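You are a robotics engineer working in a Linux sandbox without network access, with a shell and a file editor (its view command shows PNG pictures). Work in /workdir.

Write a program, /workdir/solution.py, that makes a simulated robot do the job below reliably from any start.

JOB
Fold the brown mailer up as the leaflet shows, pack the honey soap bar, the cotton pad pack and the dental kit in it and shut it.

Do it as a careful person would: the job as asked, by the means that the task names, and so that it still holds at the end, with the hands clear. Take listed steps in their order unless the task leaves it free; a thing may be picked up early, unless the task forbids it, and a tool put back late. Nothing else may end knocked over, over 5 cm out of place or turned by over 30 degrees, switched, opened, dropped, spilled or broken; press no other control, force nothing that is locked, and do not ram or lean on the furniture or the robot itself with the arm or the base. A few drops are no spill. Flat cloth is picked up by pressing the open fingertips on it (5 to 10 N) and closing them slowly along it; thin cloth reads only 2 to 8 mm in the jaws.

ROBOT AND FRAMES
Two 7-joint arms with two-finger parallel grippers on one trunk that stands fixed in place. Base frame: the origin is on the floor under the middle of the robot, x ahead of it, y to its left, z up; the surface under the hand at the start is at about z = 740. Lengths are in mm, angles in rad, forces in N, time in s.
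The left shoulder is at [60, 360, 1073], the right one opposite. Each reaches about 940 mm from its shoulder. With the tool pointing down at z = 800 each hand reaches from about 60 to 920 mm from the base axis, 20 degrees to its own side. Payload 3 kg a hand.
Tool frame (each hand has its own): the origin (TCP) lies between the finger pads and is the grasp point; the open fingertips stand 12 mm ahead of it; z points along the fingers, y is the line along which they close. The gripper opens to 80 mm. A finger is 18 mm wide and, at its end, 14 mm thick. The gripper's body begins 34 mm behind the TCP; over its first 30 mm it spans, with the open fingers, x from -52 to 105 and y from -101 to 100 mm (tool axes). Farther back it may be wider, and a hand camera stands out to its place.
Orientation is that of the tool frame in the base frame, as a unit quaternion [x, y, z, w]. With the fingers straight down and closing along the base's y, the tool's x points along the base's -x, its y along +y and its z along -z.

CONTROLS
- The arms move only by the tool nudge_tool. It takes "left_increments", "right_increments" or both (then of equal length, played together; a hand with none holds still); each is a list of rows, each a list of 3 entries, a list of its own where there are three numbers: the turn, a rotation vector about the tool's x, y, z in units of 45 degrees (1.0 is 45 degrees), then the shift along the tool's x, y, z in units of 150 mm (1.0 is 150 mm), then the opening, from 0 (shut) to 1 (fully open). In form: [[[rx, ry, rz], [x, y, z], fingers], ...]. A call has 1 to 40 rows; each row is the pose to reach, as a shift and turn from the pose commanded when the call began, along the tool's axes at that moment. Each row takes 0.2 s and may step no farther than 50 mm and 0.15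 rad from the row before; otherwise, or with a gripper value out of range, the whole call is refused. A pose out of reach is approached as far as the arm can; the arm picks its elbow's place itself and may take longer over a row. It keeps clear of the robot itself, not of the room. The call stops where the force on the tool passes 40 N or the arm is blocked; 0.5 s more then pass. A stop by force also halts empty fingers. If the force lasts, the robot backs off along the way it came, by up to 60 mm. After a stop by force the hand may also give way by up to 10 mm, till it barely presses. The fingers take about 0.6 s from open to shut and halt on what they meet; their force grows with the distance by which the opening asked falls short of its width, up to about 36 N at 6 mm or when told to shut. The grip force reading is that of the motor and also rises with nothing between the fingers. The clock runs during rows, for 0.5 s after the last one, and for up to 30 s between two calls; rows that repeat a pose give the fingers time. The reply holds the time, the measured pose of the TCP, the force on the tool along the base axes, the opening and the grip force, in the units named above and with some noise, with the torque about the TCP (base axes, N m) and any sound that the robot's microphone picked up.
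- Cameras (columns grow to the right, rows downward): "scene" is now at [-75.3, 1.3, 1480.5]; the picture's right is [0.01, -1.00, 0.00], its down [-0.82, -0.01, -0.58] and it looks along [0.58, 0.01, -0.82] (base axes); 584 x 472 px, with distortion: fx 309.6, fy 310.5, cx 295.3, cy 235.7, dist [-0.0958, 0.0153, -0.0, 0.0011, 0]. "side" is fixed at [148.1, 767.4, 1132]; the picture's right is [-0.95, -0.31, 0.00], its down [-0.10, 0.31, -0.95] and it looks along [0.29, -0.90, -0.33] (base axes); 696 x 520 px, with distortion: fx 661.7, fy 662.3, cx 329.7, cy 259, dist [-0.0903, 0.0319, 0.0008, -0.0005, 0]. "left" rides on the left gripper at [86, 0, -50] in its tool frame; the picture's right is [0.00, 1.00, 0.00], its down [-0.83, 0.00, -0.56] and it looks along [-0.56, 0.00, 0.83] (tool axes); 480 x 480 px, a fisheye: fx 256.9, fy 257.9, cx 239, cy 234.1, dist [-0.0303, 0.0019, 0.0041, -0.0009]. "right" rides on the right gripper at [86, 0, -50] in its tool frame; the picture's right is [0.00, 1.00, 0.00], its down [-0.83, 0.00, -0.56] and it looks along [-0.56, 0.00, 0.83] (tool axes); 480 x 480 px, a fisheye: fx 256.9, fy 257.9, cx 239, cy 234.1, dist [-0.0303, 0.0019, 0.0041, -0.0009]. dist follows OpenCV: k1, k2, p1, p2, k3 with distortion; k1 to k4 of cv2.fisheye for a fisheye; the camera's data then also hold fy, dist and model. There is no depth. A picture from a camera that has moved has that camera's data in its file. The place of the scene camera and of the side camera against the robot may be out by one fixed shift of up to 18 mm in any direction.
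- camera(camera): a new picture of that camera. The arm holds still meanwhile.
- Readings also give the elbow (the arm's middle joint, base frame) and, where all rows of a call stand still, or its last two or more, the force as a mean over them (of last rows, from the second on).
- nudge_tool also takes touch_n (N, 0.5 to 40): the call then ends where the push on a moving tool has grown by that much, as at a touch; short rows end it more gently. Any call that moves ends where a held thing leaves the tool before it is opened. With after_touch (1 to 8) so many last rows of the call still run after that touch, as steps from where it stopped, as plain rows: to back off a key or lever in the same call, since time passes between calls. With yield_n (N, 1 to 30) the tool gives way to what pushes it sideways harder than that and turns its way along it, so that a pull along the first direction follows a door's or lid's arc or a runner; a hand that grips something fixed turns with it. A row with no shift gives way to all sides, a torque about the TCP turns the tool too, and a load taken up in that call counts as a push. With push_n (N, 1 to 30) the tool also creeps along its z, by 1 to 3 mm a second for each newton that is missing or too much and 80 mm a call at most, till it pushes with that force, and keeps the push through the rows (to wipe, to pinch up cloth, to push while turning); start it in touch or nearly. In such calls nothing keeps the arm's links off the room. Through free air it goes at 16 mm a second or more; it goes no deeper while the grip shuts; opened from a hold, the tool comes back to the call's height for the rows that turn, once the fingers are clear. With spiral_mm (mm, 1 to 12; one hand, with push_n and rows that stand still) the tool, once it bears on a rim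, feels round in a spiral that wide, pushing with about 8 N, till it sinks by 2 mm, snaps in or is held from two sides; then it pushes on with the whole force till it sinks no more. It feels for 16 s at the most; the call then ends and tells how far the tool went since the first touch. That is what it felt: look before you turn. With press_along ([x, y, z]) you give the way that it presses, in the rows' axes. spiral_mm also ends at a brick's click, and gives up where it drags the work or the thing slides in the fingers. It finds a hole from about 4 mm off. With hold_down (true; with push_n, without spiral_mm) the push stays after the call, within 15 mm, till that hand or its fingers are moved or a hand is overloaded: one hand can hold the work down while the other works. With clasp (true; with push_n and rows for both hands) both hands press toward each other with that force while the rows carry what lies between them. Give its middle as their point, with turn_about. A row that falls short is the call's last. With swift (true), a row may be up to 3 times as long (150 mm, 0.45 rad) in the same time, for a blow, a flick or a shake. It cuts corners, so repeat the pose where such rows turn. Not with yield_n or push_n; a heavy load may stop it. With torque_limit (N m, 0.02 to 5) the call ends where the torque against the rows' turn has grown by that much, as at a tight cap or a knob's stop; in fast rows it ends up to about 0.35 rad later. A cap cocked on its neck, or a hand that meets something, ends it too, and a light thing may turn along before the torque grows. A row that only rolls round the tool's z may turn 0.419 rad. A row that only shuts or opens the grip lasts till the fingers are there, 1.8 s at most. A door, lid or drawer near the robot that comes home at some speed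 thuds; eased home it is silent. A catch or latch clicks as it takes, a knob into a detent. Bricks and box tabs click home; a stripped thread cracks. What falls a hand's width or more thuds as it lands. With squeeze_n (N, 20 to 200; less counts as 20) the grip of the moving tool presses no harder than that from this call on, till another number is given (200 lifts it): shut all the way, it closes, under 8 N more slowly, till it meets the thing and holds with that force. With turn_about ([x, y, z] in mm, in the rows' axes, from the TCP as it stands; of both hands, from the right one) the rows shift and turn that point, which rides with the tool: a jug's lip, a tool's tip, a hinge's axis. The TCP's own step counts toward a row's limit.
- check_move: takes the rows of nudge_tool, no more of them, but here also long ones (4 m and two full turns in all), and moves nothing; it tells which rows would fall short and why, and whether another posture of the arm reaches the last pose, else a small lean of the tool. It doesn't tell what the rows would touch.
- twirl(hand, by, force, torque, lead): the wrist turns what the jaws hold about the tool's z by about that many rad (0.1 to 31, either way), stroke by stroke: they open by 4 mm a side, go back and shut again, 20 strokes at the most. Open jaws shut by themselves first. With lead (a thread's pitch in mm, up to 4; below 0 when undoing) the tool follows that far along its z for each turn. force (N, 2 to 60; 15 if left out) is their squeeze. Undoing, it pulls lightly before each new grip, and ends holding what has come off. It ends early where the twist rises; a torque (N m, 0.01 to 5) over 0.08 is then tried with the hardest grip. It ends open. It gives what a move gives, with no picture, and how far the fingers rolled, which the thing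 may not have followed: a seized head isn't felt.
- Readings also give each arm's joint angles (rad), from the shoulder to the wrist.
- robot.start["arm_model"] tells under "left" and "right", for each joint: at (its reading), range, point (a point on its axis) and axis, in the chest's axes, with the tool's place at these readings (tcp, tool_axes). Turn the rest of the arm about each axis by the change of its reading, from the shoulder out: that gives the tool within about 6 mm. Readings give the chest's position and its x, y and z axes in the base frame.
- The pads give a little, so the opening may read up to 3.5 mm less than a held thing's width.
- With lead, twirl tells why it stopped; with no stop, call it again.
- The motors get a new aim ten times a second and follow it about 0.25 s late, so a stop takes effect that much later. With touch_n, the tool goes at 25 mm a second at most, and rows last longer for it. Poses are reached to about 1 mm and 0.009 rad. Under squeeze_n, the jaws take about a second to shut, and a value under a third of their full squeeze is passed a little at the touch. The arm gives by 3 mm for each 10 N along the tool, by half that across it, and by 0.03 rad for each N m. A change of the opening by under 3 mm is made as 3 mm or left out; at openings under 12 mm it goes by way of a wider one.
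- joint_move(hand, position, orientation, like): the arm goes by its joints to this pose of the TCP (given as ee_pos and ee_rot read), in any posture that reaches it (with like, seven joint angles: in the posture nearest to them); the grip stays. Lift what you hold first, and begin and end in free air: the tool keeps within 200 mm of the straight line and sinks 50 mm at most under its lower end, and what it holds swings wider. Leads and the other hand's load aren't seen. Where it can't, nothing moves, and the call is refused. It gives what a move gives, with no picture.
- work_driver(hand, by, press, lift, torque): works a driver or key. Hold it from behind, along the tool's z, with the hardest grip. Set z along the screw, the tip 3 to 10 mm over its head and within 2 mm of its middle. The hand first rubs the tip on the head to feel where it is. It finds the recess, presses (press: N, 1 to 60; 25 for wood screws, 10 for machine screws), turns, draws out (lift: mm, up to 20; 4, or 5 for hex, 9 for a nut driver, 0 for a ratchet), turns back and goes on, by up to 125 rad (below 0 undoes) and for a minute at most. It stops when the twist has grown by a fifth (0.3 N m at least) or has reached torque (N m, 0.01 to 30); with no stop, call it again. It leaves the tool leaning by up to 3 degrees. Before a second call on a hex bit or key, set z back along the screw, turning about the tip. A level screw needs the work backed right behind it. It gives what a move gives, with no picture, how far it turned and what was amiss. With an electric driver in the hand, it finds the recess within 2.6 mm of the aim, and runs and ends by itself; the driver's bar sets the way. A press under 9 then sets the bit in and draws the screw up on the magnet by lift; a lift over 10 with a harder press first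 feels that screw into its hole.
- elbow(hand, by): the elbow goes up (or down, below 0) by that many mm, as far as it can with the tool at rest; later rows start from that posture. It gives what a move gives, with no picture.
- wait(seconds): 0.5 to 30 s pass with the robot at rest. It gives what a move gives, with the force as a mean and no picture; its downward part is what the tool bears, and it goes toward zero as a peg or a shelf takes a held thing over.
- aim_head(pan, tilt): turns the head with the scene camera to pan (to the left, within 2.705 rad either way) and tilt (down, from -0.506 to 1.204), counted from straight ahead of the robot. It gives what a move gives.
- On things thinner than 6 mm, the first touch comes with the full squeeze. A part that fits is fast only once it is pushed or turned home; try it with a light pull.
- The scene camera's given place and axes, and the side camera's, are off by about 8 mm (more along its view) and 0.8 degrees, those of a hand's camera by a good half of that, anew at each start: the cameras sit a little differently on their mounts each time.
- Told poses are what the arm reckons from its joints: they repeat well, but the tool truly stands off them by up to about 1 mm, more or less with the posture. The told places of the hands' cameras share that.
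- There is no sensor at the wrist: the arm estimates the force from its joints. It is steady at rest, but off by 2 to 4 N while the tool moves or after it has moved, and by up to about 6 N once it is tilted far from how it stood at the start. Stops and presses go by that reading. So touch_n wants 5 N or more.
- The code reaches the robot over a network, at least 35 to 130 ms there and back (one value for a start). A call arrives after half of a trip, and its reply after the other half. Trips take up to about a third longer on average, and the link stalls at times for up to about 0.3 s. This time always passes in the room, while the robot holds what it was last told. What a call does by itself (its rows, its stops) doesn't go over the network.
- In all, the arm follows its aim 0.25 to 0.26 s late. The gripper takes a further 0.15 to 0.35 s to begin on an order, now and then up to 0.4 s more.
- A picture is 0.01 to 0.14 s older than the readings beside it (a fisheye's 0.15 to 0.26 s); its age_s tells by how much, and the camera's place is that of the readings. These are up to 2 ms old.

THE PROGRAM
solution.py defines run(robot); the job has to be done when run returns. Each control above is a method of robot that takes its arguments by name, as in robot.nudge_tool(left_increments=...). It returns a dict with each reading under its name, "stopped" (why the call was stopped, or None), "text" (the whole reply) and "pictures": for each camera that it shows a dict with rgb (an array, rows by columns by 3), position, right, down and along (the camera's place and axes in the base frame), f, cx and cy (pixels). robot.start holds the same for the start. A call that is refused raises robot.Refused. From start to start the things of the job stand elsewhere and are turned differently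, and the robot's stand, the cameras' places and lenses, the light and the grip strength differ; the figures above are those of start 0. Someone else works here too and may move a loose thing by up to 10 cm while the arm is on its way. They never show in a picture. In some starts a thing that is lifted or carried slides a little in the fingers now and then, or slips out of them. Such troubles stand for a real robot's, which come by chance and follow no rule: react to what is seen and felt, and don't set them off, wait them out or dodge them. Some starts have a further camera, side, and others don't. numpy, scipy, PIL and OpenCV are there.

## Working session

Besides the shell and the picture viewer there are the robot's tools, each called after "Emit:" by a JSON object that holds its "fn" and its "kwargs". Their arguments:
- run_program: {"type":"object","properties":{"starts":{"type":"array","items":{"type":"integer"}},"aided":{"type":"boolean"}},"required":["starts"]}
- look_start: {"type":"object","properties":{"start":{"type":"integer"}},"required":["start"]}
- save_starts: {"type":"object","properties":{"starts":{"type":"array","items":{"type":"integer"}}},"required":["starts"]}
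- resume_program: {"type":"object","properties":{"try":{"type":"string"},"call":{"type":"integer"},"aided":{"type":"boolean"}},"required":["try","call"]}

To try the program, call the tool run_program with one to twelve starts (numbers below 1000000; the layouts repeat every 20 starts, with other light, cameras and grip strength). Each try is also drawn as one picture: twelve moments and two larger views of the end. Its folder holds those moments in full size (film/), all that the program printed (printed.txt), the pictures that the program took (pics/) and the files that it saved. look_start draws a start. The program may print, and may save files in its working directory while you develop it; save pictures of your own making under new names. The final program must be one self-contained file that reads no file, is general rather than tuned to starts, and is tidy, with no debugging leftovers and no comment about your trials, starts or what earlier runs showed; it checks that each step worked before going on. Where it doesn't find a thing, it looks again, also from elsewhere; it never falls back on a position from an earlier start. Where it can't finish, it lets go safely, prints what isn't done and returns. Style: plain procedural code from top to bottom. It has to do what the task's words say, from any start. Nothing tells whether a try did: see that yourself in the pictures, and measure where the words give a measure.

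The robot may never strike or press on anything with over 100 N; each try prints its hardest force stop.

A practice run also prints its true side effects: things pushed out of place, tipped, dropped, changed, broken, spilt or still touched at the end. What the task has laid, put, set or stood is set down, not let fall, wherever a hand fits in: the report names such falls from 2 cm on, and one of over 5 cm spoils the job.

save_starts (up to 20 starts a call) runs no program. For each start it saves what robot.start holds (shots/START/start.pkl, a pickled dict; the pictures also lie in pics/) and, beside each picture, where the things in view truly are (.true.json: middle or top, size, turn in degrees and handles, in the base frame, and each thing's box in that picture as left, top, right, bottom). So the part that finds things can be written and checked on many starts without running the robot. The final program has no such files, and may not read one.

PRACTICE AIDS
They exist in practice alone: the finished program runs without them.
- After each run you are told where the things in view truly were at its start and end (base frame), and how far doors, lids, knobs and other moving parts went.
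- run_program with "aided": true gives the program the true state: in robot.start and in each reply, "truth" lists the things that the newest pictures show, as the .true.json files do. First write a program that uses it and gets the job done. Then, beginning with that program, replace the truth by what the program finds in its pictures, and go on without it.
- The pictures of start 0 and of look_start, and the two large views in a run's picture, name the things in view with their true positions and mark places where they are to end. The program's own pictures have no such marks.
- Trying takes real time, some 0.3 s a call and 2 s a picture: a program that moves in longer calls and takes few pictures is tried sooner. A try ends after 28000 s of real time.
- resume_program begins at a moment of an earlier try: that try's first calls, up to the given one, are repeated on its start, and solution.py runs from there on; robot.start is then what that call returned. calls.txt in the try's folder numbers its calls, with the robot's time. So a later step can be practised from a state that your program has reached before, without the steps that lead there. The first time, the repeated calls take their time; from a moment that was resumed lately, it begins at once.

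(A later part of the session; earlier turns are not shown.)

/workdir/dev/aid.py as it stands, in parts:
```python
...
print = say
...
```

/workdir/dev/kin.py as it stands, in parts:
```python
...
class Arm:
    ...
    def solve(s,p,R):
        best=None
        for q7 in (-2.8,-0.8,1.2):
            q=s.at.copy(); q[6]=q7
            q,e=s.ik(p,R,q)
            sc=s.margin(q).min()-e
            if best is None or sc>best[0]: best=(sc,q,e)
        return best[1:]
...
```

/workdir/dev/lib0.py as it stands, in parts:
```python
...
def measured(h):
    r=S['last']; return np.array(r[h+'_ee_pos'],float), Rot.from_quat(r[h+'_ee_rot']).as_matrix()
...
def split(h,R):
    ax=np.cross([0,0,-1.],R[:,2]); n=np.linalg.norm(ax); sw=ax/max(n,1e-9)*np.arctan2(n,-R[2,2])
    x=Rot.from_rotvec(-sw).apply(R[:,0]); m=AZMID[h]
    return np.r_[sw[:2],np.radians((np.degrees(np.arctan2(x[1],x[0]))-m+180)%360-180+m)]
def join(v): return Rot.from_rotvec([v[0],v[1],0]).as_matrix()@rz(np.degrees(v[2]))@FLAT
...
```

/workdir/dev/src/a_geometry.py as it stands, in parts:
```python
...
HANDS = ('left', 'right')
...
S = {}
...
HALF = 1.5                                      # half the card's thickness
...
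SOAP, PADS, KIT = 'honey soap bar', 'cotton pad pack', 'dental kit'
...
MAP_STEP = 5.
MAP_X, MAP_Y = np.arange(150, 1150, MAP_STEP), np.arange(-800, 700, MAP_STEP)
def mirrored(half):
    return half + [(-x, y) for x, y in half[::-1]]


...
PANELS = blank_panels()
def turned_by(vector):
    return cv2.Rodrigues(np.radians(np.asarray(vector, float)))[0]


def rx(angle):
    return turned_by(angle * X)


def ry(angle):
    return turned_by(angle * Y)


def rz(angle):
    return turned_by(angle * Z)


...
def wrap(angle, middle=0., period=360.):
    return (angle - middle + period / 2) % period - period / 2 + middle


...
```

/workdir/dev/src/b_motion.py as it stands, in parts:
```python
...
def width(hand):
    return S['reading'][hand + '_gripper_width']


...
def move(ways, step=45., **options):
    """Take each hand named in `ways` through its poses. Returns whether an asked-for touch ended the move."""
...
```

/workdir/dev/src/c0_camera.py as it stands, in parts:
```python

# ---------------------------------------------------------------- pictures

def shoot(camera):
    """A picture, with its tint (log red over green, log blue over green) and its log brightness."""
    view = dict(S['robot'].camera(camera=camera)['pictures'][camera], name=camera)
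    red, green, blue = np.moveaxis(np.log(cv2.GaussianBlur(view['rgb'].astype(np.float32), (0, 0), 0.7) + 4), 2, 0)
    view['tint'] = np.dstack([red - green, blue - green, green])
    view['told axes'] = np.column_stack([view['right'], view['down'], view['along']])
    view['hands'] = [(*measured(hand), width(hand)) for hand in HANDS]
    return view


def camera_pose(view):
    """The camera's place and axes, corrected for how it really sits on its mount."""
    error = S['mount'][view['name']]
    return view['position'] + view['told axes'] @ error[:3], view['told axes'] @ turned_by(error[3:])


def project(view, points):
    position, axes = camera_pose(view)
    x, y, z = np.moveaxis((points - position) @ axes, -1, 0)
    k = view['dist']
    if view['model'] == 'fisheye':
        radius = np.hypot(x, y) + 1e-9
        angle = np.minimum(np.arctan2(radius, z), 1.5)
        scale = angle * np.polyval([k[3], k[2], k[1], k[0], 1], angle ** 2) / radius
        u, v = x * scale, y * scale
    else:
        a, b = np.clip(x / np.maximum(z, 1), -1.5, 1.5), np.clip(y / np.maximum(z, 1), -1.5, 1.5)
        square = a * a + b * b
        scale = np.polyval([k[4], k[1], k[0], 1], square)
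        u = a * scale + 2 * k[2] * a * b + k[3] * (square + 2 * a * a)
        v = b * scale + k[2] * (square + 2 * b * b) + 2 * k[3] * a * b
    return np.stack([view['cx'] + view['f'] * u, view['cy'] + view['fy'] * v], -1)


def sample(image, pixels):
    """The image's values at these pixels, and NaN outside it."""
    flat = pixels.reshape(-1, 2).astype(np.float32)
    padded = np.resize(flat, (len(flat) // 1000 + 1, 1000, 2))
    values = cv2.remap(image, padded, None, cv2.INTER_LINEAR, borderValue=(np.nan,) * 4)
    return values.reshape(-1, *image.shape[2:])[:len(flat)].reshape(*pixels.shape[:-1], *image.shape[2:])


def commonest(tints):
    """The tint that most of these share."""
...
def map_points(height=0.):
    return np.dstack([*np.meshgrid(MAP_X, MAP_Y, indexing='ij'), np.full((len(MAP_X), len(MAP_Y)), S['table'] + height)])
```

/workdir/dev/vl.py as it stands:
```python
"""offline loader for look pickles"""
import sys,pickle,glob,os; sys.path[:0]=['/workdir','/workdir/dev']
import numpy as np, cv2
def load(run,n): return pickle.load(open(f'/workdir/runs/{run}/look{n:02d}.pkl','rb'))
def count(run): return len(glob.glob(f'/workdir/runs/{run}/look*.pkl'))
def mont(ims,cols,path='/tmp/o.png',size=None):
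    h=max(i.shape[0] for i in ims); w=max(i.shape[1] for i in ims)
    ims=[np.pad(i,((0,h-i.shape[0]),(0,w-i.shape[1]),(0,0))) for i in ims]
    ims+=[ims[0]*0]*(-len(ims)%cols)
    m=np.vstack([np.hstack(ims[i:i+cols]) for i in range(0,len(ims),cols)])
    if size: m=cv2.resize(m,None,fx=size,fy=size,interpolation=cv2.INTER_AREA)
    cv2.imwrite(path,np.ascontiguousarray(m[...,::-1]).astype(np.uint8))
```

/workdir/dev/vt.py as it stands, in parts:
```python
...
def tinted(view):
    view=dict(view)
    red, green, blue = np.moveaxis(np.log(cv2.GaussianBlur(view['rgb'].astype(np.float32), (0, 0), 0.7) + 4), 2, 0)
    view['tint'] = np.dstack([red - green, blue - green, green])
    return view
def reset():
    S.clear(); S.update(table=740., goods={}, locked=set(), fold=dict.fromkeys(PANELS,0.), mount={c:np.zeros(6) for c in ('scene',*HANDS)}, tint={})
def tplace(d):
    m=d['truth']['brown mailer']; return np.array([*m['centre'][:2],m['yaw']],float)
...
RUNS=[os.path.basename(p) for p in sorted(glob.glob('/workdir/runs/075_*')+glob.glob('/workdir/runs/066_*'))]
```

View /tmp/o.png

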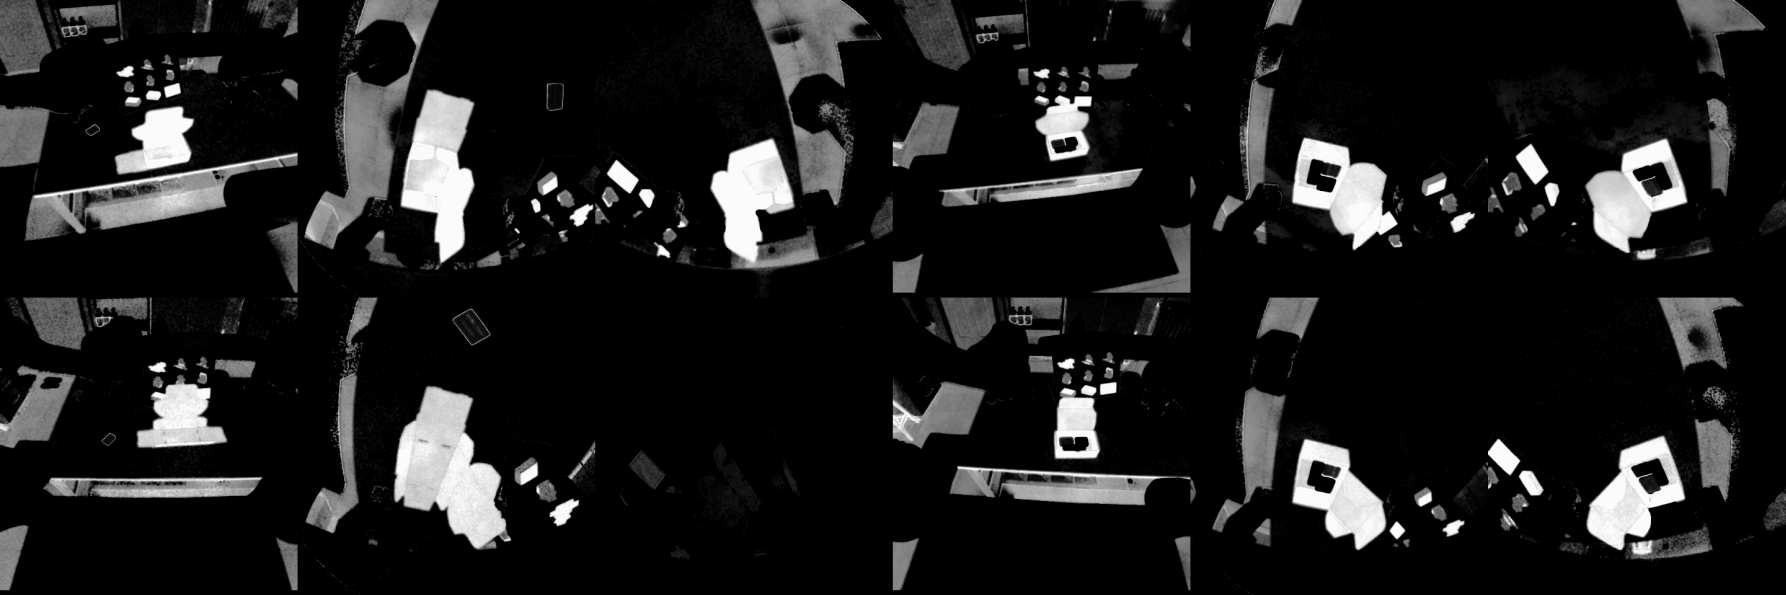

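```bash
cd /workdir; cat > dev/src/c1_fitting.py <<'E'


# ---------------------------------------------------------------- fitting a model to the pictures
# A model is a tree of flat panels. Its state is x, y, z, yaw, pitch and roll of the first, then the folds.

def polygon_points(corners, spacing, start=0.5):
    """Points along a polygon's sides, with the way along the side and the way out of the polygon."""
    corners = np.array([(x, y, 0.) for x, y in corners])
    rows = []
    for a, b in zip(corners, np.roll(corners, -1, axis=0)):
        along, count = (b - a) / np.linalg.norm(b - a), max(1, round(np.linalg.norm(b - a) / spacing))
        out = np.cross(along, Z) * np.sign(np.cross(along, Z) @ (a - corners.mean(axis=0)))
        rows += [(a + (b - a) * (k + start) / count, along, out) for k in range(count)]
    return np.array(rows)


def build_model(name, panels, half, spacing):
    outlines = [polygon_points(panel[3], spacing) for panel in panels.values()]
    sides = np.array([np.resize(polygon_points(panel[3], 1000), (8, 3, 3)) for panel in panels.values()])
    return {'name': name, 'panels': panels, 'half': half, 'outline': np.vstack(outlines),
            'owner': np.repeat(np.arange(len(panels)), [len(outline) for outline in outlines]),
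            'normals': sides[:, :, 2], 'limits': np.sum(sides[:, :, 0] * sides[:, :, 2], axis=2),
            'polygons': [polygon_points(panel[3], 50, 0)[:, 0] for panel in panels.values()]}


def good_model(name, length, breadth, height):
    corners = mirrored([(length / 2, -breadth / 2), (length / 2, breadth / 2)])
    return build_model(name, {name: (None, (0, 0), (0, 1), corners)}, height / 2, 4)


MAILER = build_model('mailer', PANELS, HALF, 7)
FOLDS = list(PANELS)[1:]


def panel_poses(model, state):
    poses, folds = {}, iter(state[6:])
    for name, (parent, crease, away, _) in model['panels'].items():
        if parent is None:
            poses[name] = rz(state[3]) @ ry(state[4]) @ rx(state[5]), state[:3]
        else:
            (turn, origin), crease = poses[parent], np.array([*crease, 0.])
            bend = turned_by(next(folds) * np.array([away[1], -away[0], 0.]))
            poses[name] = turn @ bend, origin + turn @ (crease - bend @ crease)
    return np.array([turn for turn, _ in poses.values()]), np.array([origin for _, origin in poses.values()])


def placed(poses, owner, points):
    return np.einsum('nij,nj->ni', poses[0][owner], points) + poses[1][owner]


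def likeness(view, name):
    """How much each pixel has this thing's colour, from 0 to 1."""
    if name not in view:
        hue, slack, strength = COLOURS[name]
        red, blue, _ = np.moveaxis(view['tint'] - S['table tint'][view['name']], 2, 0)
        view[name] = np.float32(np.minimum(np.hypot(red, blue) / strength, 1) * (view['tint'][..., 2] > 2.8)
                                * np.exp(-(wrap(np.degrees(np.arctan2(blue, red)) - hue) / slack) ** 4))
    return view[name]


def evidence(view, name):
    """1 where the thing may be, -1 on bare table, and less than that on what could hide it."""
    if (name, 'evidence') not in view:
        bare = np.exp(-np.sum((view['tint'] - S['table tint'][view['name']])[..., :2] ** 2, axis=2) / 0.1 ** 2)
        view[name, 'evidence'] = np.float32(np.clip((likeness(view, name) - 0.7) / 0.25, -0.4 - 0.6 * bare, 1))
    return view[name, 'evidence']


def locate(model, state, places, views):
    """The one of these places where the model covers its own colour best, and that score (1 at most)."""
    inner = np.vstack([0.8 * corners + 0.2 * corners.mean(axis=0) for corners in model['polygons']])
    owner = np.repeat(np.arange(len(model['panels'])), [len(corners) for corners in model['polygons']])
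    points = placed(panel_poses(model, np.array([0, 0, state[2], 0, *state[4:]])), owner, inner)
    weights = np.ones(len(points)) / len(points)
    if model is not MAILER:
        ring = model['outline'][::5, 0] + 9 * model['outline'][::5, 2] + state[2] * Z
        points, weights = np.vstack([points, ring]), np.append(weights, -np.ones(len(ring)) / len(ring))
    on_table = spread(places, points)
    world = np.dstack([on_table, np.broadcast_to(points[:, 2], on_table.shape[:2])])
    scores = np.mean([np.nan_to_num(sample(likeness(view, model['name']), project(view, world))) ** 2 @ weights
                      for view in views], axis=0)
    x, y, yaw = places[np.argmax(scores)]
    return np.array([x, y, state[2], yaw, *state[4:]]), scores.max()


def places_round(place, reach, step, turns):
    shifts = np.arange(-reach, reach + 1, step)
    return np.array([(x, y, turn) for x in shifts for y in shifts for turn in turns], float) + place


def visible_edges(model, poses, view, chosen=slice(None)):
    """Points of the panels' edges that the camera sees, and whether another panel shows behind them."""
    camera, (turns, origins), owner = camera_pose(view)[0], poses, model['owner'][chosen]
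    points, along, out = np.moveaxis(model['outline'][chosen], 1, 0)
    beside = np.cross(along, points - np.einsum('nji,nj->ni', turns[owner], camera - origins[owner]))
    beside *= np.where(np.sum(beside * out, axis=1) < 0, -1, 1)[:, None] / np.linalg.norm(beside, axis=1)[:, None]
    points = points + model['half'] * np.sign(beside[:, 2:]) * Z
    rays = placed(poses, owner, points + 2.5 * beside) - camera
    eyes, local = np.einsum('kji,kj->ki', turns, camera - origins), np.einsum('kji,nj->kni', turns, rays)
    share = -eyes[:, None, 2] / (local[..., 2] + 1e-9)
    hits = eyes[:, None] + share[..., None] * local
    inside = np.all(hits @ np.swapaxes(model['normals'], 1, 2) < model['limits'][:, None] + 1, axis=2) & (share > 0)
    behind = (np.where(inside, share, np.inf).min(axis=0) - 1) * np.linalg.norm(rays, axis=1)
    seen = behind > 10
    pixels = project(view, placed(poses, owner, points)[seen])
    normals = project(view, camera + rays[seen]) - pixels
    tangents = project(view, placed(poses, owner, points + along)[seen]) - pixels
    tangents /= np.linalg.norm(tangents, axis=1)[:, None] + 1e-9
    normals -= tangents * np.sum(normals * tangents, axis=1)[:, None]
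    normals /= np.linalg.norm(normals, axis=1)[:, None] + 1e-9
    return owner[seen], points[seen], pixels, normals, np.isfinite(behind[seen])


def find_edges(view, name, pixels, normals, within, reach):
    """How far along each normal the picture's edge lies, in pixels, and how clear it is."""
    steps = np.arange(-reach - 1.5, reach + 1.6, 0.5)
    across = (normals @ [[0, 1], [-1, 0]])[:, None, None] * np.array([-1.5, 0, 1.5])[:, None]
    probes = pixels[:, None, None] + normals[:, None, None] * steps[:, None, None] + across
    colour, light = (sample(image, probes).mean(axis=2) for image in (likeness(view, name), view['tint'][..., 2]))
    shading = np.minimum(colour[:, 4:], colour[:, :-4]) * np.tanh(np.abs(light[:, 4:] - light[:, :-4]) / 0.3) / 2
    drop = np.nan_to_num(np.where(within[:, None], shading, colour[:, :-4] - colour[:, 4:]))
    peak = 1 + np.argmax(drop[:, 1:-1] * np.exp(-(steps[3:-3] / reach) ** 2 / 2), axis=1)
    before, top, after = (drop[np.arange(len(drop)), peak + k] for k in (-1, 0, 1))
    fraction = np.clip((before - after) / np.minimum(before - 2 * top + after, -1e-3) / 2, -1, 1)
    return steps[peak + 2] + fraction / 2, np.clip((top - 0.06) / 0.4, 0, 1)


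def coverage(model, poses, views):
    """The evidence in all the pixels that the model covers."""
    sizes = [len(corners) for corners in model['polygons']]
    points = placed(poses, np.repeat(np.arange(len(sizes)), sizes), np.vstack(model['polygons']))
    total = 0.
    for view in views:
        mask = np.zeros(view['rgb'].shape[:2], np.uint8)
        for corners in np.split(np.int32(project(view, points) * 16), np.cumsum(sizes)[:-1]):
            cv2.fillPoly(mask, [corners], 1, shift=4)
        total += cv2.mean(evidence(view, model['name']), mask)[0] * cv2.countNonZero(mask) * (1 + (view['name'] == 'scene'))
    return total


def scan_fold(state, index, angles, likely, views):
    """The angle of one fold that suits the pictures best; where they say nothing, the likely one."""
    scores = []
    for angle in angles:
        poses = panel_poses(MAILER, np.where(np.arange(len(state)) == index, angle, state))
        score = coverage(MAILER, poses, views) - 2 * min(abs(angle - likely), 60)
        for view in views:
            _, _, pixels, normals, within = visible_edges(MAILER, poses, view, MAILER['owner'] == index - 5)
            _, clearness = find_edges(view, 'mailer', pixels, normals, within, 2)
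            score += 12 * np.sum(clearness - 0.3)
        scores.append(score)
    return angles[np.argmax(scores)]


def refine(model, state, spread, views, reaches=(8, 5, 3, 3, 2), calibrate=False):
    """Draw the model's edges onto those in the pictures; `spread` says how far each number may move.

    Returns the state and the share of the outline that was found. With `calibrate`, the cameras' mounts are fitted too.
    """
    cameras = sorted({view['name'] for view in views}) if calibrate else []
    spread = np.concatenate([spread, *(MOUNT_SPREAD[camera == 'scene'] for camera in cameras)])
    likely, count = np.append(state, np.zeros(6 * len(cameras))), len(state)
    for reach in reaches:
        now = np.concatenate([state, *(S['mount'][camera] for camera in cameras)])
        poses = panel_poses(model, state)
        nudged = [panel_poses(model, state + 0.1 * change) for change in np.eye(count)]
        matrix, pull, found = np.diag(spread ** -2.), (likely - now) / spread ** 2, []
        for view in views:
            owner, points, pixels, normals, within = visible_edges(model, poses, view)
            offsets, clearness = find_edges(view, model['name'], pixels, normals, within, reach)
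            moved = [project(view, placed(other, owner, points)) for other in nudged]
            for camera in cameras:
                moved += [project(view, placed(poses, owner, points), 0.1 * change * (camera == view['name']))
                          for change in np.eye(6)]
            slopes = np.sum((np.array(moved) - pixels) * normals, axis=2) / 0.1
            weights = clearness / (1 + (2.5 * offsets / reach) ** 2) / (4 + 8 * within)
            matrix += slopes * weights @ slopes.T
            pull += slopes * weights @ offsets
            found += list(((clearness > 0.3) & (abs(offsets) < 1.6))[~within])
        now = now + np.linalg.solve(matrix, pull)
        state = now[:count]
        S['mount'].update(zip(cameras, now[count:].reshape(-1, 6)))
    return state, np.sum(found) / max(len(found), 1)
E
python3 - <<'E'
import re
p='/workdir/dev/src/c0_camera.py'; s=open(p).read()
s=s.replace('''# ---------------------------------------------------------------- pictures
''','''# ---------------------------------------------------------------- pictures

# Each thing's tint against the table's: its hue, the slack in that, and its least strength.
COLOURS = {'mailer': (-36, 28, 0.32), SOAP: (-76, 24, 0.45), PADS: (30, 28, 0.35), KIT: (167, 28, 0.28)}
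# How far a hand's camera and the scene camera may sit off their told places and axes.
MOUNT_SPREAD = (np.array([3, 3, 4, 0.4, 0.4, 0.4]), np.array([6, 6, 8, 0.7, 0.7, 0.7]))

''')
s=s.replace('''def camera_pose(view):''','''def camera_pose(view, nudge=0.):''').replace("error = S['mount'][view['name']]","error = S['mount'][view['name']] + nudge")
s=s.replace('''def project(view, points):
    position, axes = camera_pose(view)''','''def project(view, points, nudge=0.):
    position, axes = camera_pose(view, nudge)''')
s=s.replace("    view['hands'] = [(*measured(hand), width(hand)) for hand in HANDS]\n","")
open(p,'w').write(s)
E
cat >> dev/vt.py <<'E'
def overlay(model,state,view,z=2,crop=True):
    poses=panel_poses(model,state); o,p,px,n,w=visible_edges(model,poses,view)
    im=cv2.resize(view['rgb'],None,fx=z,fy=z,interpolation=cv2.INTER_CUBIC)
    for q,k in zip(px,w): cv2.circle(im,tuple(np.int32((q*z+(z-1)/2)*16)),14,(255,255,0) if k else (255,0,0),-1,shift=4)
    if crop and len(px):
        a=np.maximum((px.min(0)-12)*z,0).astype(int); b=((px.max(0)+12)*z).astype(int); im=im[a[1]:b[1],a[0]:b[0]]
    return im
E
python3 - <<'E'
exec(open('/workdir/dev/vt.py').read())
res=[]
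for r in RUNS:
    reset(); d=load(r,1); views=[tinted(v) for v in d['views']]; P=map_points(); S['table tint']={}
    m=(abs(P[...,0]-650)<250)&(abs(P[...,1])<550)
    S['table tint']['scene']=commonest(sample(views[0]['tint'],project(views[0],P))[m])
    for c in HANDS:
        t=np.vstack([sample(v['tint'],project(v,P))[m] for v in views if v['name']==c]); t=t[np.hypot(*(t-S['table tint']['scene'])[:,:2].T)<0.13]
        S['table tint'][c]=commonest(t)
    t0=time.time()
    st=np.array([0,0,741.5,0,0,0,*np.zeros(16)])
    st,sc=locate(MAILER,st,places_round((550,-100,0),360,30,range(0,360,15)),views[:1])
    st,sc2=locate(MAILER,st,places_round(st[[0,1,3]],24,6,range(-12,13,3)),views[:1])
    c=st.copy()
    sp=np.array([30,30,2,10,.01,.01,*np.full(16,.01)])
    st,q0=refine(MAILER,st,sp,views[1:],(14,10,6))
    st[2]=741.5
    st,q=refine(MAILER,st,sp,views,(12,8,5,3,3,2,2,2),True)
    tp=tplace(d)
    print(r,f'{sc:.2f} {sc2:.2f} coarse',c[:2]-tp[:2],f'{wrap(c[3]-tp[2]):.0f} fine',st[:2]-tp[:2],f'{wrap(st[3]-tp[2]):.1f} z{st[2]-741.5:.1f} q{q:.2f} t{time.time()-t0:.1f}',*[S['mount'][k] for k in S['mount']])
mont([overlay(MAILER,st,v,2) for v in views],4,size=0.75)
E
```

```text
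066_start10 0.82 0.88 coarse [-17.  -4.] 1 fine [ 1.9 -0.3] -0.4 z1.0 q0.91 t1.1 [ 3.8 -4.6 20.1  0.8  0.1  0.1] [-2.4  2.  -2.  -0.1 -0.1  0.3] [ 2.5 -1.1  6.5  0.5  0.2 -0.1]
066_start12 0.82 0.84 coarse [-27. -70.] -86 fine [-17.9 -76.7] -89.7 z-2.6 q0.18 t0.8 [-0.3  1.4 -1.1 -0.3 -0.   0.4] [ 3.1  0.6 -5.8 -0.3 -0.1 -0.3] [ 0.6 -2.7 -9.1  0.   0.5 -0.1]
066_start18 0.67 0.68 coarse [69. 73.] -118 fine [71.9 79.2] -118.5 z0.2 q0.15 t0.9 [-0.1  0.1  2.5  0.  -0.1  0.1] [-0.  -0.7  1.8  0.2  0.1  0.1] [-0.6  0.3 -1.9 -0.  -0.1 -0. ]
066_start2 0.82 0.82 coarse [-39.  10.] -2 fine [-0.5  0.3] 0.1 z1.2 q0.93 t1.0 [ 1.2  2.9 13.6 -0.4 -0.3 -0.4] [0.1 3.8 3.3 0.1 0.2 0.1] [-0.3  1.9  6.3 -0.8 -0.1  0. ]
066_start3 0.81 0.82 coarse [59. 70.] -100 fine [58.2 64.2] -98.9 z-0.1 q0.19 t0.8 [-1.2 -0.8  3.4 -0.3 -0.2 -0. ] [-1.1  0.3  2.7  0.3 -0.   0.1] [-0.9  2.5 -1.3 -0.5 -0.   0.1]
066_start7 0.85 0.87 coarse [-121.  -39.] 131 fine [-121.4  -41.2] 130.6 z-0.5 q0.16 t0.8 [ 0.  -0.6  2.4 -0.1  0.  -0.2] [ 1.1 -1.1 -4.2 -0.1 -0.   0.1] [ 0.3 -1.4 -1.2  0.2  0.1 -0.2]
075_start20 0.83 0.83 coarse [-123.    4.] -14 fine [-116.5   -8.3] -13.4 z-0.6 q0.15 t1.0 [-3.1 -1.2  7.1  0.2 -0.8  0.2] [-0.4  2.2 -1.4  0.1 -0.1 -0.2] [-1.1 -0.8 -1.8  0.1 -0.   0.3]
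075_start21 0.85 0.95 coarse [ 9. -1.] -1 fine [-0.3 -0.8] -0.3 z1.3 q0.92 t0.8 [ 4.2  0.9 14.6 -0.5 -0.1 -0.6] [ 1.6  4.8 13.9 -0.   0.1 -0. ] [ 2.7  5.1 -1.  -0.4 -0.1  0.1]
075_start22 0.82 0.92 coarse [-3. -2.] 1 fine [ 0.8 -0.5] 0.4 z0.1 q0.92 t1.0 [ 1.2 -0.3 10.   0.1 -0.  -0.2] [-1.5  3.9  3.   0.3  0.3 -0.1] [-0.9  2.3 -0.1 -0.2 -0.2 -0. ]
075_start24 0.82 0.91 coarse [17. -2.] -1 fine [1.1 0.5] 0.1 z1.7 q0.93 t0.8 [ 1.8  1.9  8.5 -0.7  0.  -1.1] [ 0.7  0.3  1.4  0.2 -0.3  0.6] [ 1.9  4.2  7.8 -0.3  0.1  0. ]
075_start29 0.80 0.81 coarse [-10. -61.] 99 fine [-13.9 -75.4] 99.9 z-1.6 q0.18 t0.9 [ 1.7  0.4  3.5 -0.4  0.6 -0.3] [ 1.5 -2.7 -8.1  0.3  0.1 -0.2] [ 0.2 -0.8 -3.8 -0.2 -0.1  0.1]
075_start31 0.80 0.83 coarse [ 69. -77.] 119 fine [ 61.8 -80.4] 116.8 z-0.5 q0.16 t0.8 [ 0.7  1.   3.4 -0.4  0.1 -0.1] [ 1.3  0.5 -2.9 -0.2  0.2 -0. ] [ 1.1 -0.5 -0.7  0.2  0.1 -0. ]
075_start33 0.83 0.91 coarse [30. -9.] -1 fine [ 0.1 -0.6] 0.4 z0.8 q0.93 t0.8 [-1.1  7.1  0.4 -0.9 -0.1 -0.7] [-0.6  2.1 -3.2 -0.5  0.2  0. ] [-1.   1.8  8.9  0.2  0.1  0.4]
075_start35 0.81 0.82 coarse [ 41. -80.] 117 fine [ 39.4 -80.2] 114.2 z1.7 q0.15 t1.0 [ 0.8  0.1 -1.9  0.2  0.2 -0. ] [-1.1  0.9  3.8  0.2 -0.2 -0.1] [-1.6  2.5  7.6 -0.2 -0.2  0.2]
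075_start36 0.87 0.92 coarse [20.  2.] 0 fine [0.8 0.3] 0.1 z0.1 q0.92 t0.9 [ 3.5  1.9 16.  -0.6  0.2  0.1] [ 1.4  2.2 -1.9 -0.2  0.4  0.3] [ 0.3  0.1 -1.3  0.1  0.3 -0.1]
075_start39 0.85 0.92 coarse [21. -9.] 1 fine [ 1.3 -0.3] 0.1 z0.4 q0.91 t0.9 [ 1.3  2.2 15.1 -0.7 -0.2 -0.2] [ 4.4  1.8 -2.7  0.4  0.2 -0.1] [ 0.5  3.3  2.7 -0.2 -0.  -0. ]
```

```bash
cd /workdir; python3 - <<'E'
p='/workdir/dev/src/c1_fitting.py'; s=open(p).read()
a=s.index('def locate('); b=s.index('def visible_edges(')
s=s[:a]+'''def find_flat(model, views, height):
    """The state in which the model, lying flat anywhere, matches its colour best, and that match (1 at most)."""
    maps = np.array([sample(likeness(view, model['name']), project(view, map_points(height))) for view in views])
    colour = np.float32(np.nansum(maps, axis=0) / np.maximum(np.isfinite(maps).sum(axis=0), 1)) ** 2
    middle = int(np.linalg.norm(model['outline'][:, 0], axis=1).max() / MAP_STEP) + 4
    best = None, -np.inf
    for yaw in range(0, 360 if model is MAILER else 180, 5):
        shape = np.zeros((2 * middle + 1,) * 2, np.float32)
        for corners in model['polygons']:
            cv2.fillPoly(shape, [np.int32(16 * (middle + (corners @ rz(yaw).T)[:, 1::-1] / MAP_STEP))], 1, shift=4)
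        ring = cv2.dilate(shape, np.ones((5, 5))) - shape
        match = cv2.filter2D(colour, -1, shape / shape.sum() - ring / ring.sum(), borderType=cv2.BORDER_CONSTANT)
        i, j = np.unravel_index(np.argmax(match), match.shape)
        if match[i, j] > best[1]:
            state = [MAP_X[i], MAP_Y[j], S['table'] + height, yaw] + [0.] * (len(model['panels']) + 1)
            best = np.array(state, float), match[i, j]
    return best


'''+s[b:]
open(p,'w').write(s)
E
cat >> dev/vt.py <<'E'
def tints(views):
    P=map_points(); S['table tint']={}
    m=(abs(P[...,0]-650)<250)&(abs(P[...,1])<550)
    S['table tint']['scene']=commonest(sample(views[0]['tint'],project(views[0],P))[m])
    for c in HANDS:
        t=np.vstack([sample(v['tint'],project(v,P))[m] for v in views if v['name']==c]); t=t[np.hypot(*(t-S['table tint']['scene'])[:,:2].T)<0.13]
        S['table tint'][c]=commonest(t)
E
python3 - <<'E'
exec(open('/workdir/dev/vt.py').read())
for r in RUNS:
    reset(); d=load(r,1); views=[tinted(v) for v in d['views']]; tints(views)
    t0=time.time()
    st,sc=find_flat(MAILER,views[:1],HALF)
    c=st.copy()
    sp=np.array([30,30,2,10,.01,.01,*np.full(16,.01)])
    st,q0=refine(MAILER,st,sp,views[1:],(25,18,12,6))
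    st[2]=741.5
    st,q=refine(MAILER,st,sp,views,(12,8,5,3,3,2,2,2),True)
    tp=tplace(d)
    print(r,f'{sc:.2f} coarse',c[:2]-tp[:2],f'{wrap(c[3]-tp[2]):.0f} fine',st[:2]-tp[:2],f'{wrap(st[3]-tp[2]):.1f} z{st[2]-741.5:.1f} q{q:.2f} t{time.time()-t0:.1f}',*[S['mount'][k] for k in S['mount']])
mont([overlay(MAILER,st,v,2) for v in views[:6]],3,size=1)
E
```

```text
066_start10 0.82 coarse [-21.  -2.] -2 fine [ 1.9 -0.3] -0.4 z1.0 q0.91 t0.9 [ 3.8 -4.7 20.   0.8  0.1  0.1] [-2.5  2.  -2.  -0.1 -0.1  0.3] [ 2.5 -1.1  6.5  0.5  0.2 -0.1]
066_start12 0.72 coarse [ 10. -10.] 2 fine [-0.1  0.6] 0.1 z1.4 q0.84 t1.0 [-0.8  4.1  3.9 -0.1 -0.5 -0.2] [ 0.1  0.9  1.6 -0.4  0.2 -0.5] [ 5.9  3.1  8.4  0.   0.1 -0.3]
066_start18 0.73 coarse [-5. 11.] 1 fine [-0.3  0.2] 0.3 z0.2 q0.93 t0.9 [3.8 1.2 7.  0.4 0.5 0.1] [ 1.4  4.6 -2.9 -0.  -0.3 -0. ] [-1.  -0.7  5.7 -0.  -0.6  0.2]
066_start2 0.78 coarse [ 12. -14.] 0 fine [-0.5  0.3] 0.1 z1.2 q0.93 t0.9 [ 1.2  2.9 13.6 -0.4 -0.3 -0.4] [0.1 3.8 3.3 0.1 0.2 0.1] [-0.3  1.9  6.3 -0.8 -0.1  0. ]
066_start3 0.75 coarse [8. 4.] -2 fine [ 1.1 -0.3] 0.2 z0.2 q0.92 t0.9 [ 3.2  0.1 14.6 -0.3  0.1 -0.2] [-1.   0.4 -1.2  0.5 -0.1 -0. ] [ 0.6  2.5  1.2 -0.2 -0.6  0.4]
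066_start7 0.74 coarse [18. -1.] -2 fine [0.3 1. ] 0.4 z0.5 q0.90 t1.0 [ 4.2  1.5 12.  -0.5  0.  -0.1] [-2.8  0.5  0.6 -0.4 -0.2 -0.5] [ 1.4 -0.  -0.5  0.2  0.2  0.3]
075_start20 0.83 coarse [ -8. -11.] 1 fine [ 1.8 -0.5] 0.2 z-0.1 q0.91 t1.0 [-1.2 -2.2 14.5  0.4 -0.6  0.9] [ 0.7  7.3  0.5 -0.   0.2 -0.1] [-1.5  2.7  2.8 -0.1 -0.3 -0.3]
075_start21 0.74 coarse [11.  0.] -3 fine [-0.3 -0.8] -0.3 z1.3 q0.92 t1.0 [ 4.1  0.9 14.6 -0.5 -0.1 -0.6] [ 1.6  4.8 13.9 -0.   0.1 -0. ] [ 2.7  5.1 -1.  -0.4 -0.1  0.1]
075_start22 0.88 coarse [-3.  1.] 0 fine [ 0.8 -0.5] 0.4 z0.1 q0.92 t0.9 [ 1.2 -0.3 10.   0.1 -0.  -0.2] [-1.5  3.9  3.   0.3  0.3 -0.1] [-0.9  2.3 -0.1 -0.2 -0.2 -0. ]
075_start24 0.75 coarse [21. -3.] 1 fine [1.1 0.5] 0.1 z1.7 q0.93 t0.9 [ 1.8  1.9  8.6 -0.7  0.  -1.1] [ 0.7  0.3  1.4  0.2 -0.3  0.6] [ 1.9  4.2  7.8 -0.3  0.1  0. ]
075_start29 0.79 coarse [25. 13.] 2 fine [-1.3 -0.7] -0.1 z0.7 q0.92 t1.0 [ 2.4  6.2 -1.  -0.7  0.9  0.5] [-0.6 -1.4  0.3 -0.   0.4 -0.2] [ 0.8  3.   6.7 -0.2 -0.2  0.2]
075_start31 0.82 coarse [19. -1.] 0 fine [ 1.1 -0.1] -0.6 z-1.6 q0.93 t1.0 [ 1.3  3.1  7.2 -0.5  0.2  0.1] [ 0.8 -0.8 -8.9 -0.2  0.1 -0.1] [-0.9 -3.6 -4.9  0.3  0.1  0.3]
075_start33 0.83 coarse [25. -8.] 0 fine [ 0.1 -0.6] 0.4 z0.8 q0.93 t0.9 [-1.1  7.1  0.4 -0.9 -0.1 -0.7] [-0.6  2.1 -3.2 -0.5  0.2  0. ] [-1.   1.7  8.9  0.2  0.1  0.4]
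075_start35 0.83 coarse [-14.  -2.] 1 fine [ 0.2 -0.5] -0.3 z1.0 q0.93 t0.9 [ 0.8 -2.5  7.1  0.7  0.1 -0.1] [0.8 1.8 8.6 0.3 0.2 0. ] [ 2.3 -0.7 -3.8 -0.1  0.1 -0.1]
075_start36 0.74 coarse [19. -2.] 0 fine [0.8 0.3] 0.1 z0.1 q0.92 t0.9 [ 3.5  1.9 16.  -0.6  0.2  0.1] [ 1.4  2.2 -1.9 -0.2  0.4  0.3] [ 0.3  0.1 -1.3  0.1  0.3 -0.1]
075_start39 0.74 coarse [21. -6.] -2 fine [ 1.3 -0.3] 0.1 z0.4 q0.92 t1.0 [ 1.4  2.2 15.1 -0.7 -0.2 -0.2] [ 4.4  1.8 -2.7  0.4  0.2 -0.1] [ 0.5  3.3  2.7 -0.2 -0.  -0. ]
```

View /tmp/o.png

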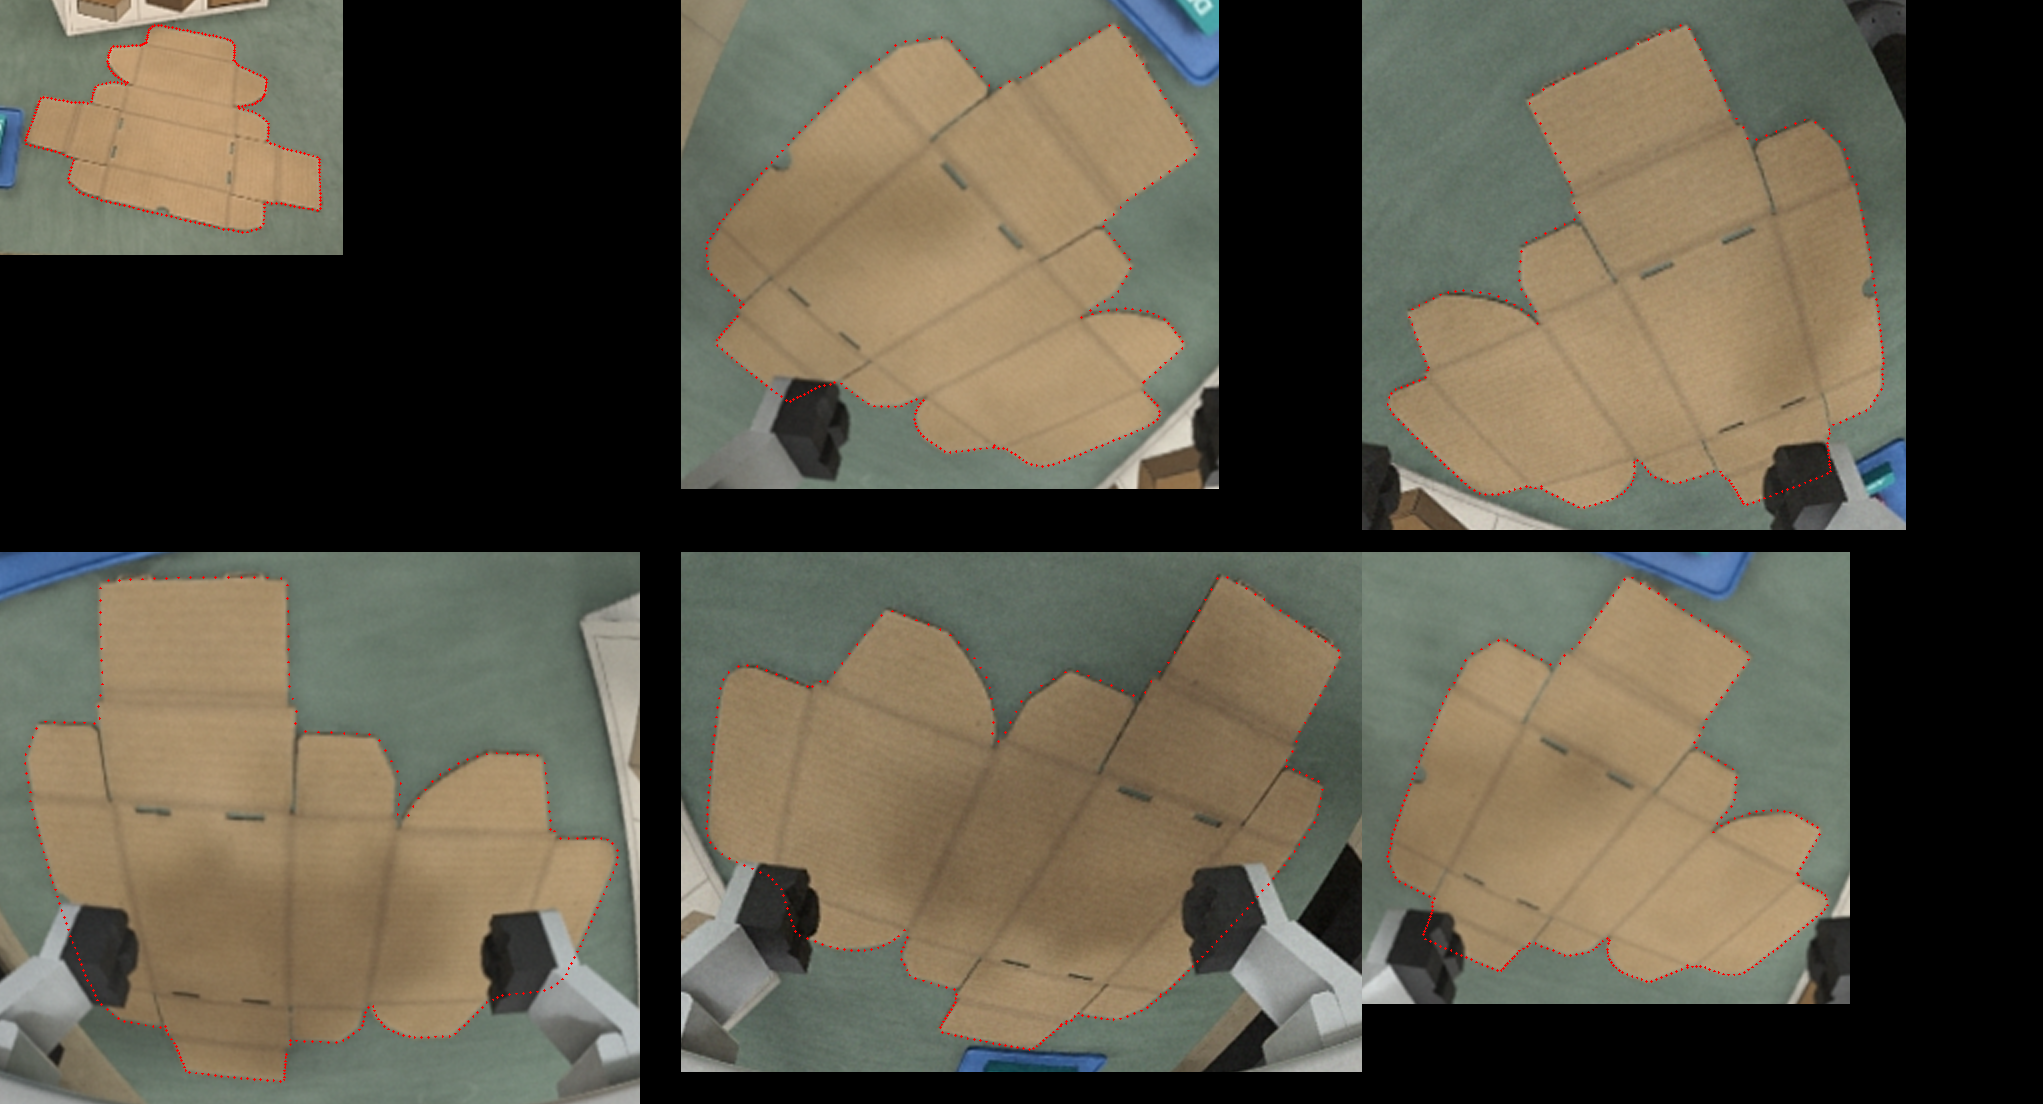

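```bash
cd /workdir; python3 - <<'E'
p='/workdir/dev/src/c1_fitting.py'; s=open(p).read()
s=s.replace("return steps[peak + 2] + fraction / 2, np.clip","return steps[peak + 2] + fraction / 2 - BLEED * ~within, np.clip")
open(p,'w').write(s)
p='/workdir/dev/src/c0_camera.py'; s=open(p).read()
s=s.replace("# How far a hand's camera","BLEED = 0.5                                     # pixels by which a colour spreads past its thing's edge\n# How far a hand's camera")
open(p,'w').write(s)
E
python3 - <<'E'
exec(open('/workdir/dev/vt.py').read())
data=[]
for r in RUNS:
    reset(); d=load(r,1); views=[tinted(v) for v in d['views']]; tints(views); data.append((d,views,dict(S['table tint'])))
for BLEED in (0,0.4,0.8):
  out=[];resid={}
  for d,views,tt in data:
    reset(); S['table tint']=tt; tp=tplace(d)
    st=np.array([*tp[:2],741.5,tp[2],0,0,*np.zeros(16)])
    sp=np.array([30,30,2,10,.01,.01,*np.full(16,.01)])
    st,q=refine(MAILER,st,sp,views,(12,8,5,3,3,2,2,2),True)
    e=rz(tp[2]).T@np.array([*(st[:2]-tp[:2]),0])
    out.append([*e[:2],wrap(st[3]-tp[2]),st[2]-741.5,*S['mount']['scene'][:3],*S['mount']['left'][:3],*S['mount']['right'][:3]])
    for v in views[1:]:
        o,p,px,n,w=visible_edges(MAILER,panel_poses(MAILER,st),v); off,cl=find_edges(v,'mailer',px,n,w,3)
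        for a,b,c in zip(p,off,cl):
            if c>.7 and abs(b)<2.5: resid.setdefault((abs(round(a[0])),round(a[1])),[]).append(b)
  out=np.array(out); print(BLEED,'mean',out.mean(0),'\n sd',out.std(0))
  if BLEED==0.4: print(' '.join(f'{k[0]},{k[1]}:{np.median(v):.1f}' for k,v in sorted(resid.items(),key=lambda kv:np.arctan2(kv[0][1],kv[0][0])) if len(v)>20))
E
```

```text
0 mean [ 0.3  0.5  0.   0.5  1.8  1.5 10.2  0.2  2.1  0.6  0.8  1.5  2.8] 
 sd [0.5 0.8 0.3 0.7 1.8 2.9 5.7 1.7 2.2 5.  1.9 2.2 4.3]
0.4 mean [ 0.3  0.6  0.   0.3  0.9  2.7  4.5  0.6  1.3 -0.5  0.4  0.6  1.7] 
 sd [0.5 0.8 0.3 0.8 1.8 3.1 5.4 1.8 2.1 5.1 1.9 2.3 4.4]
7,-122:-1.7 14,-122:-0.3 21,-122:-0.1 28,-122:-0.1 35,-122:-0.1 42,-122:-0.1 49,-122:-0.1 56,-122:-0.0 63,-122:-0.0 70,-122:-0.1 77,-122:-0.1 84,-122:-0.1 91,-122:-0.4 98,-121:-0.3 106,-121:-0.6 112,-120:-0.7 120,-120:-1.0 126,-118:-0.7 132,-114:-0.3 139,-109:0.1 145,-105:0.2 148,-99:-0.2 148,-92:-0.1 148,-85:-0.1 148,-78:-0.1 148,-71:-0.2 148,-64:-0.6 152,-58:0.5 160,-58:0.2 167,-56:-0.5 174,-54:0.4 180,-54:0.4 187,-53:0.4 194,-53:0.5 201,-52:0.5 208,-52:0.5 215,-52:0.5 222,-52:0.4 229,-51:0.3 232,-48:0.1 232,-41:0.9 232,-34:1.4 232,-27:1.4 232,-20:1.0 232,-14:0.1 232,-7:0.1 232,0:0.1 232,7:0.1 232,14:0.1 232,20:0.9 232,27:1.3 232,34:1.3 232,41:0.6 232,48:0.0 229,51:0.2 222,52:0.2 215,52:0.2 208,52:0.3 201,52:0.2 194,53:0.2 187,53:0.2 180,54:0.2 174,54:0.1 167,56:-0.7 160,58:0.1 152,58:0.2 148,64:-0.6 148,71:-0.2 148,78:-0.2 148,85:-0.2 148,92:-0.2 148,99:-0.2 145,105:0.0 139,109:-0.1 132,114:-0.4 126,118:-0.8 120,120:-1.0 112,120:-0.9 106,121:-0.9 129,148:-1.2 125,144:-1.3 133,154:-1.2 120,139:-1.1 136,159:-0.9 138,164:-0.2 114,136:-0.4 140,170:0.3 109,133:-0.1 98,121:-0.9 141,176:0.6 103,130:0.2 141,183:0.6 96,128:0.4 141,190:0.6 141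,197:0.6 141,204:0.5 138,208:0.2 131,211:0.2 124,213:0.2 117,216:0.2 111,218:0.1 104,221:0.1 97,223:0.0 90,226:0.2 87,224:0.9 87,231:-0.1 84,234:-0.0 81,237:0.6 81,244:0.4 81,251:0.4 81,258:0.4 81,265:0.3 81,272:0.1 80,278:0.1 76,284:-0.1 72,288:-0.2 66,291:-0.2 60,292:-0.3 52,292:-0.2 46,292:-0.2 38,292:-0.1 32,292:-0.2 24,292:-0.2 18,292:-0.2 10,292:-0.1 4,292:-0.1
0.8 mean [ 0.3  0.6  0.  -0.  -0.   3.7 -1.8  1.1  0.4 -1.7 -0.1 -0.3  0.5] 
 sd [0.5 0.9 0.3 0.8 1.9 3.2 5.1 1.8 2.  5.1 1.9 2.4 4.4]
```

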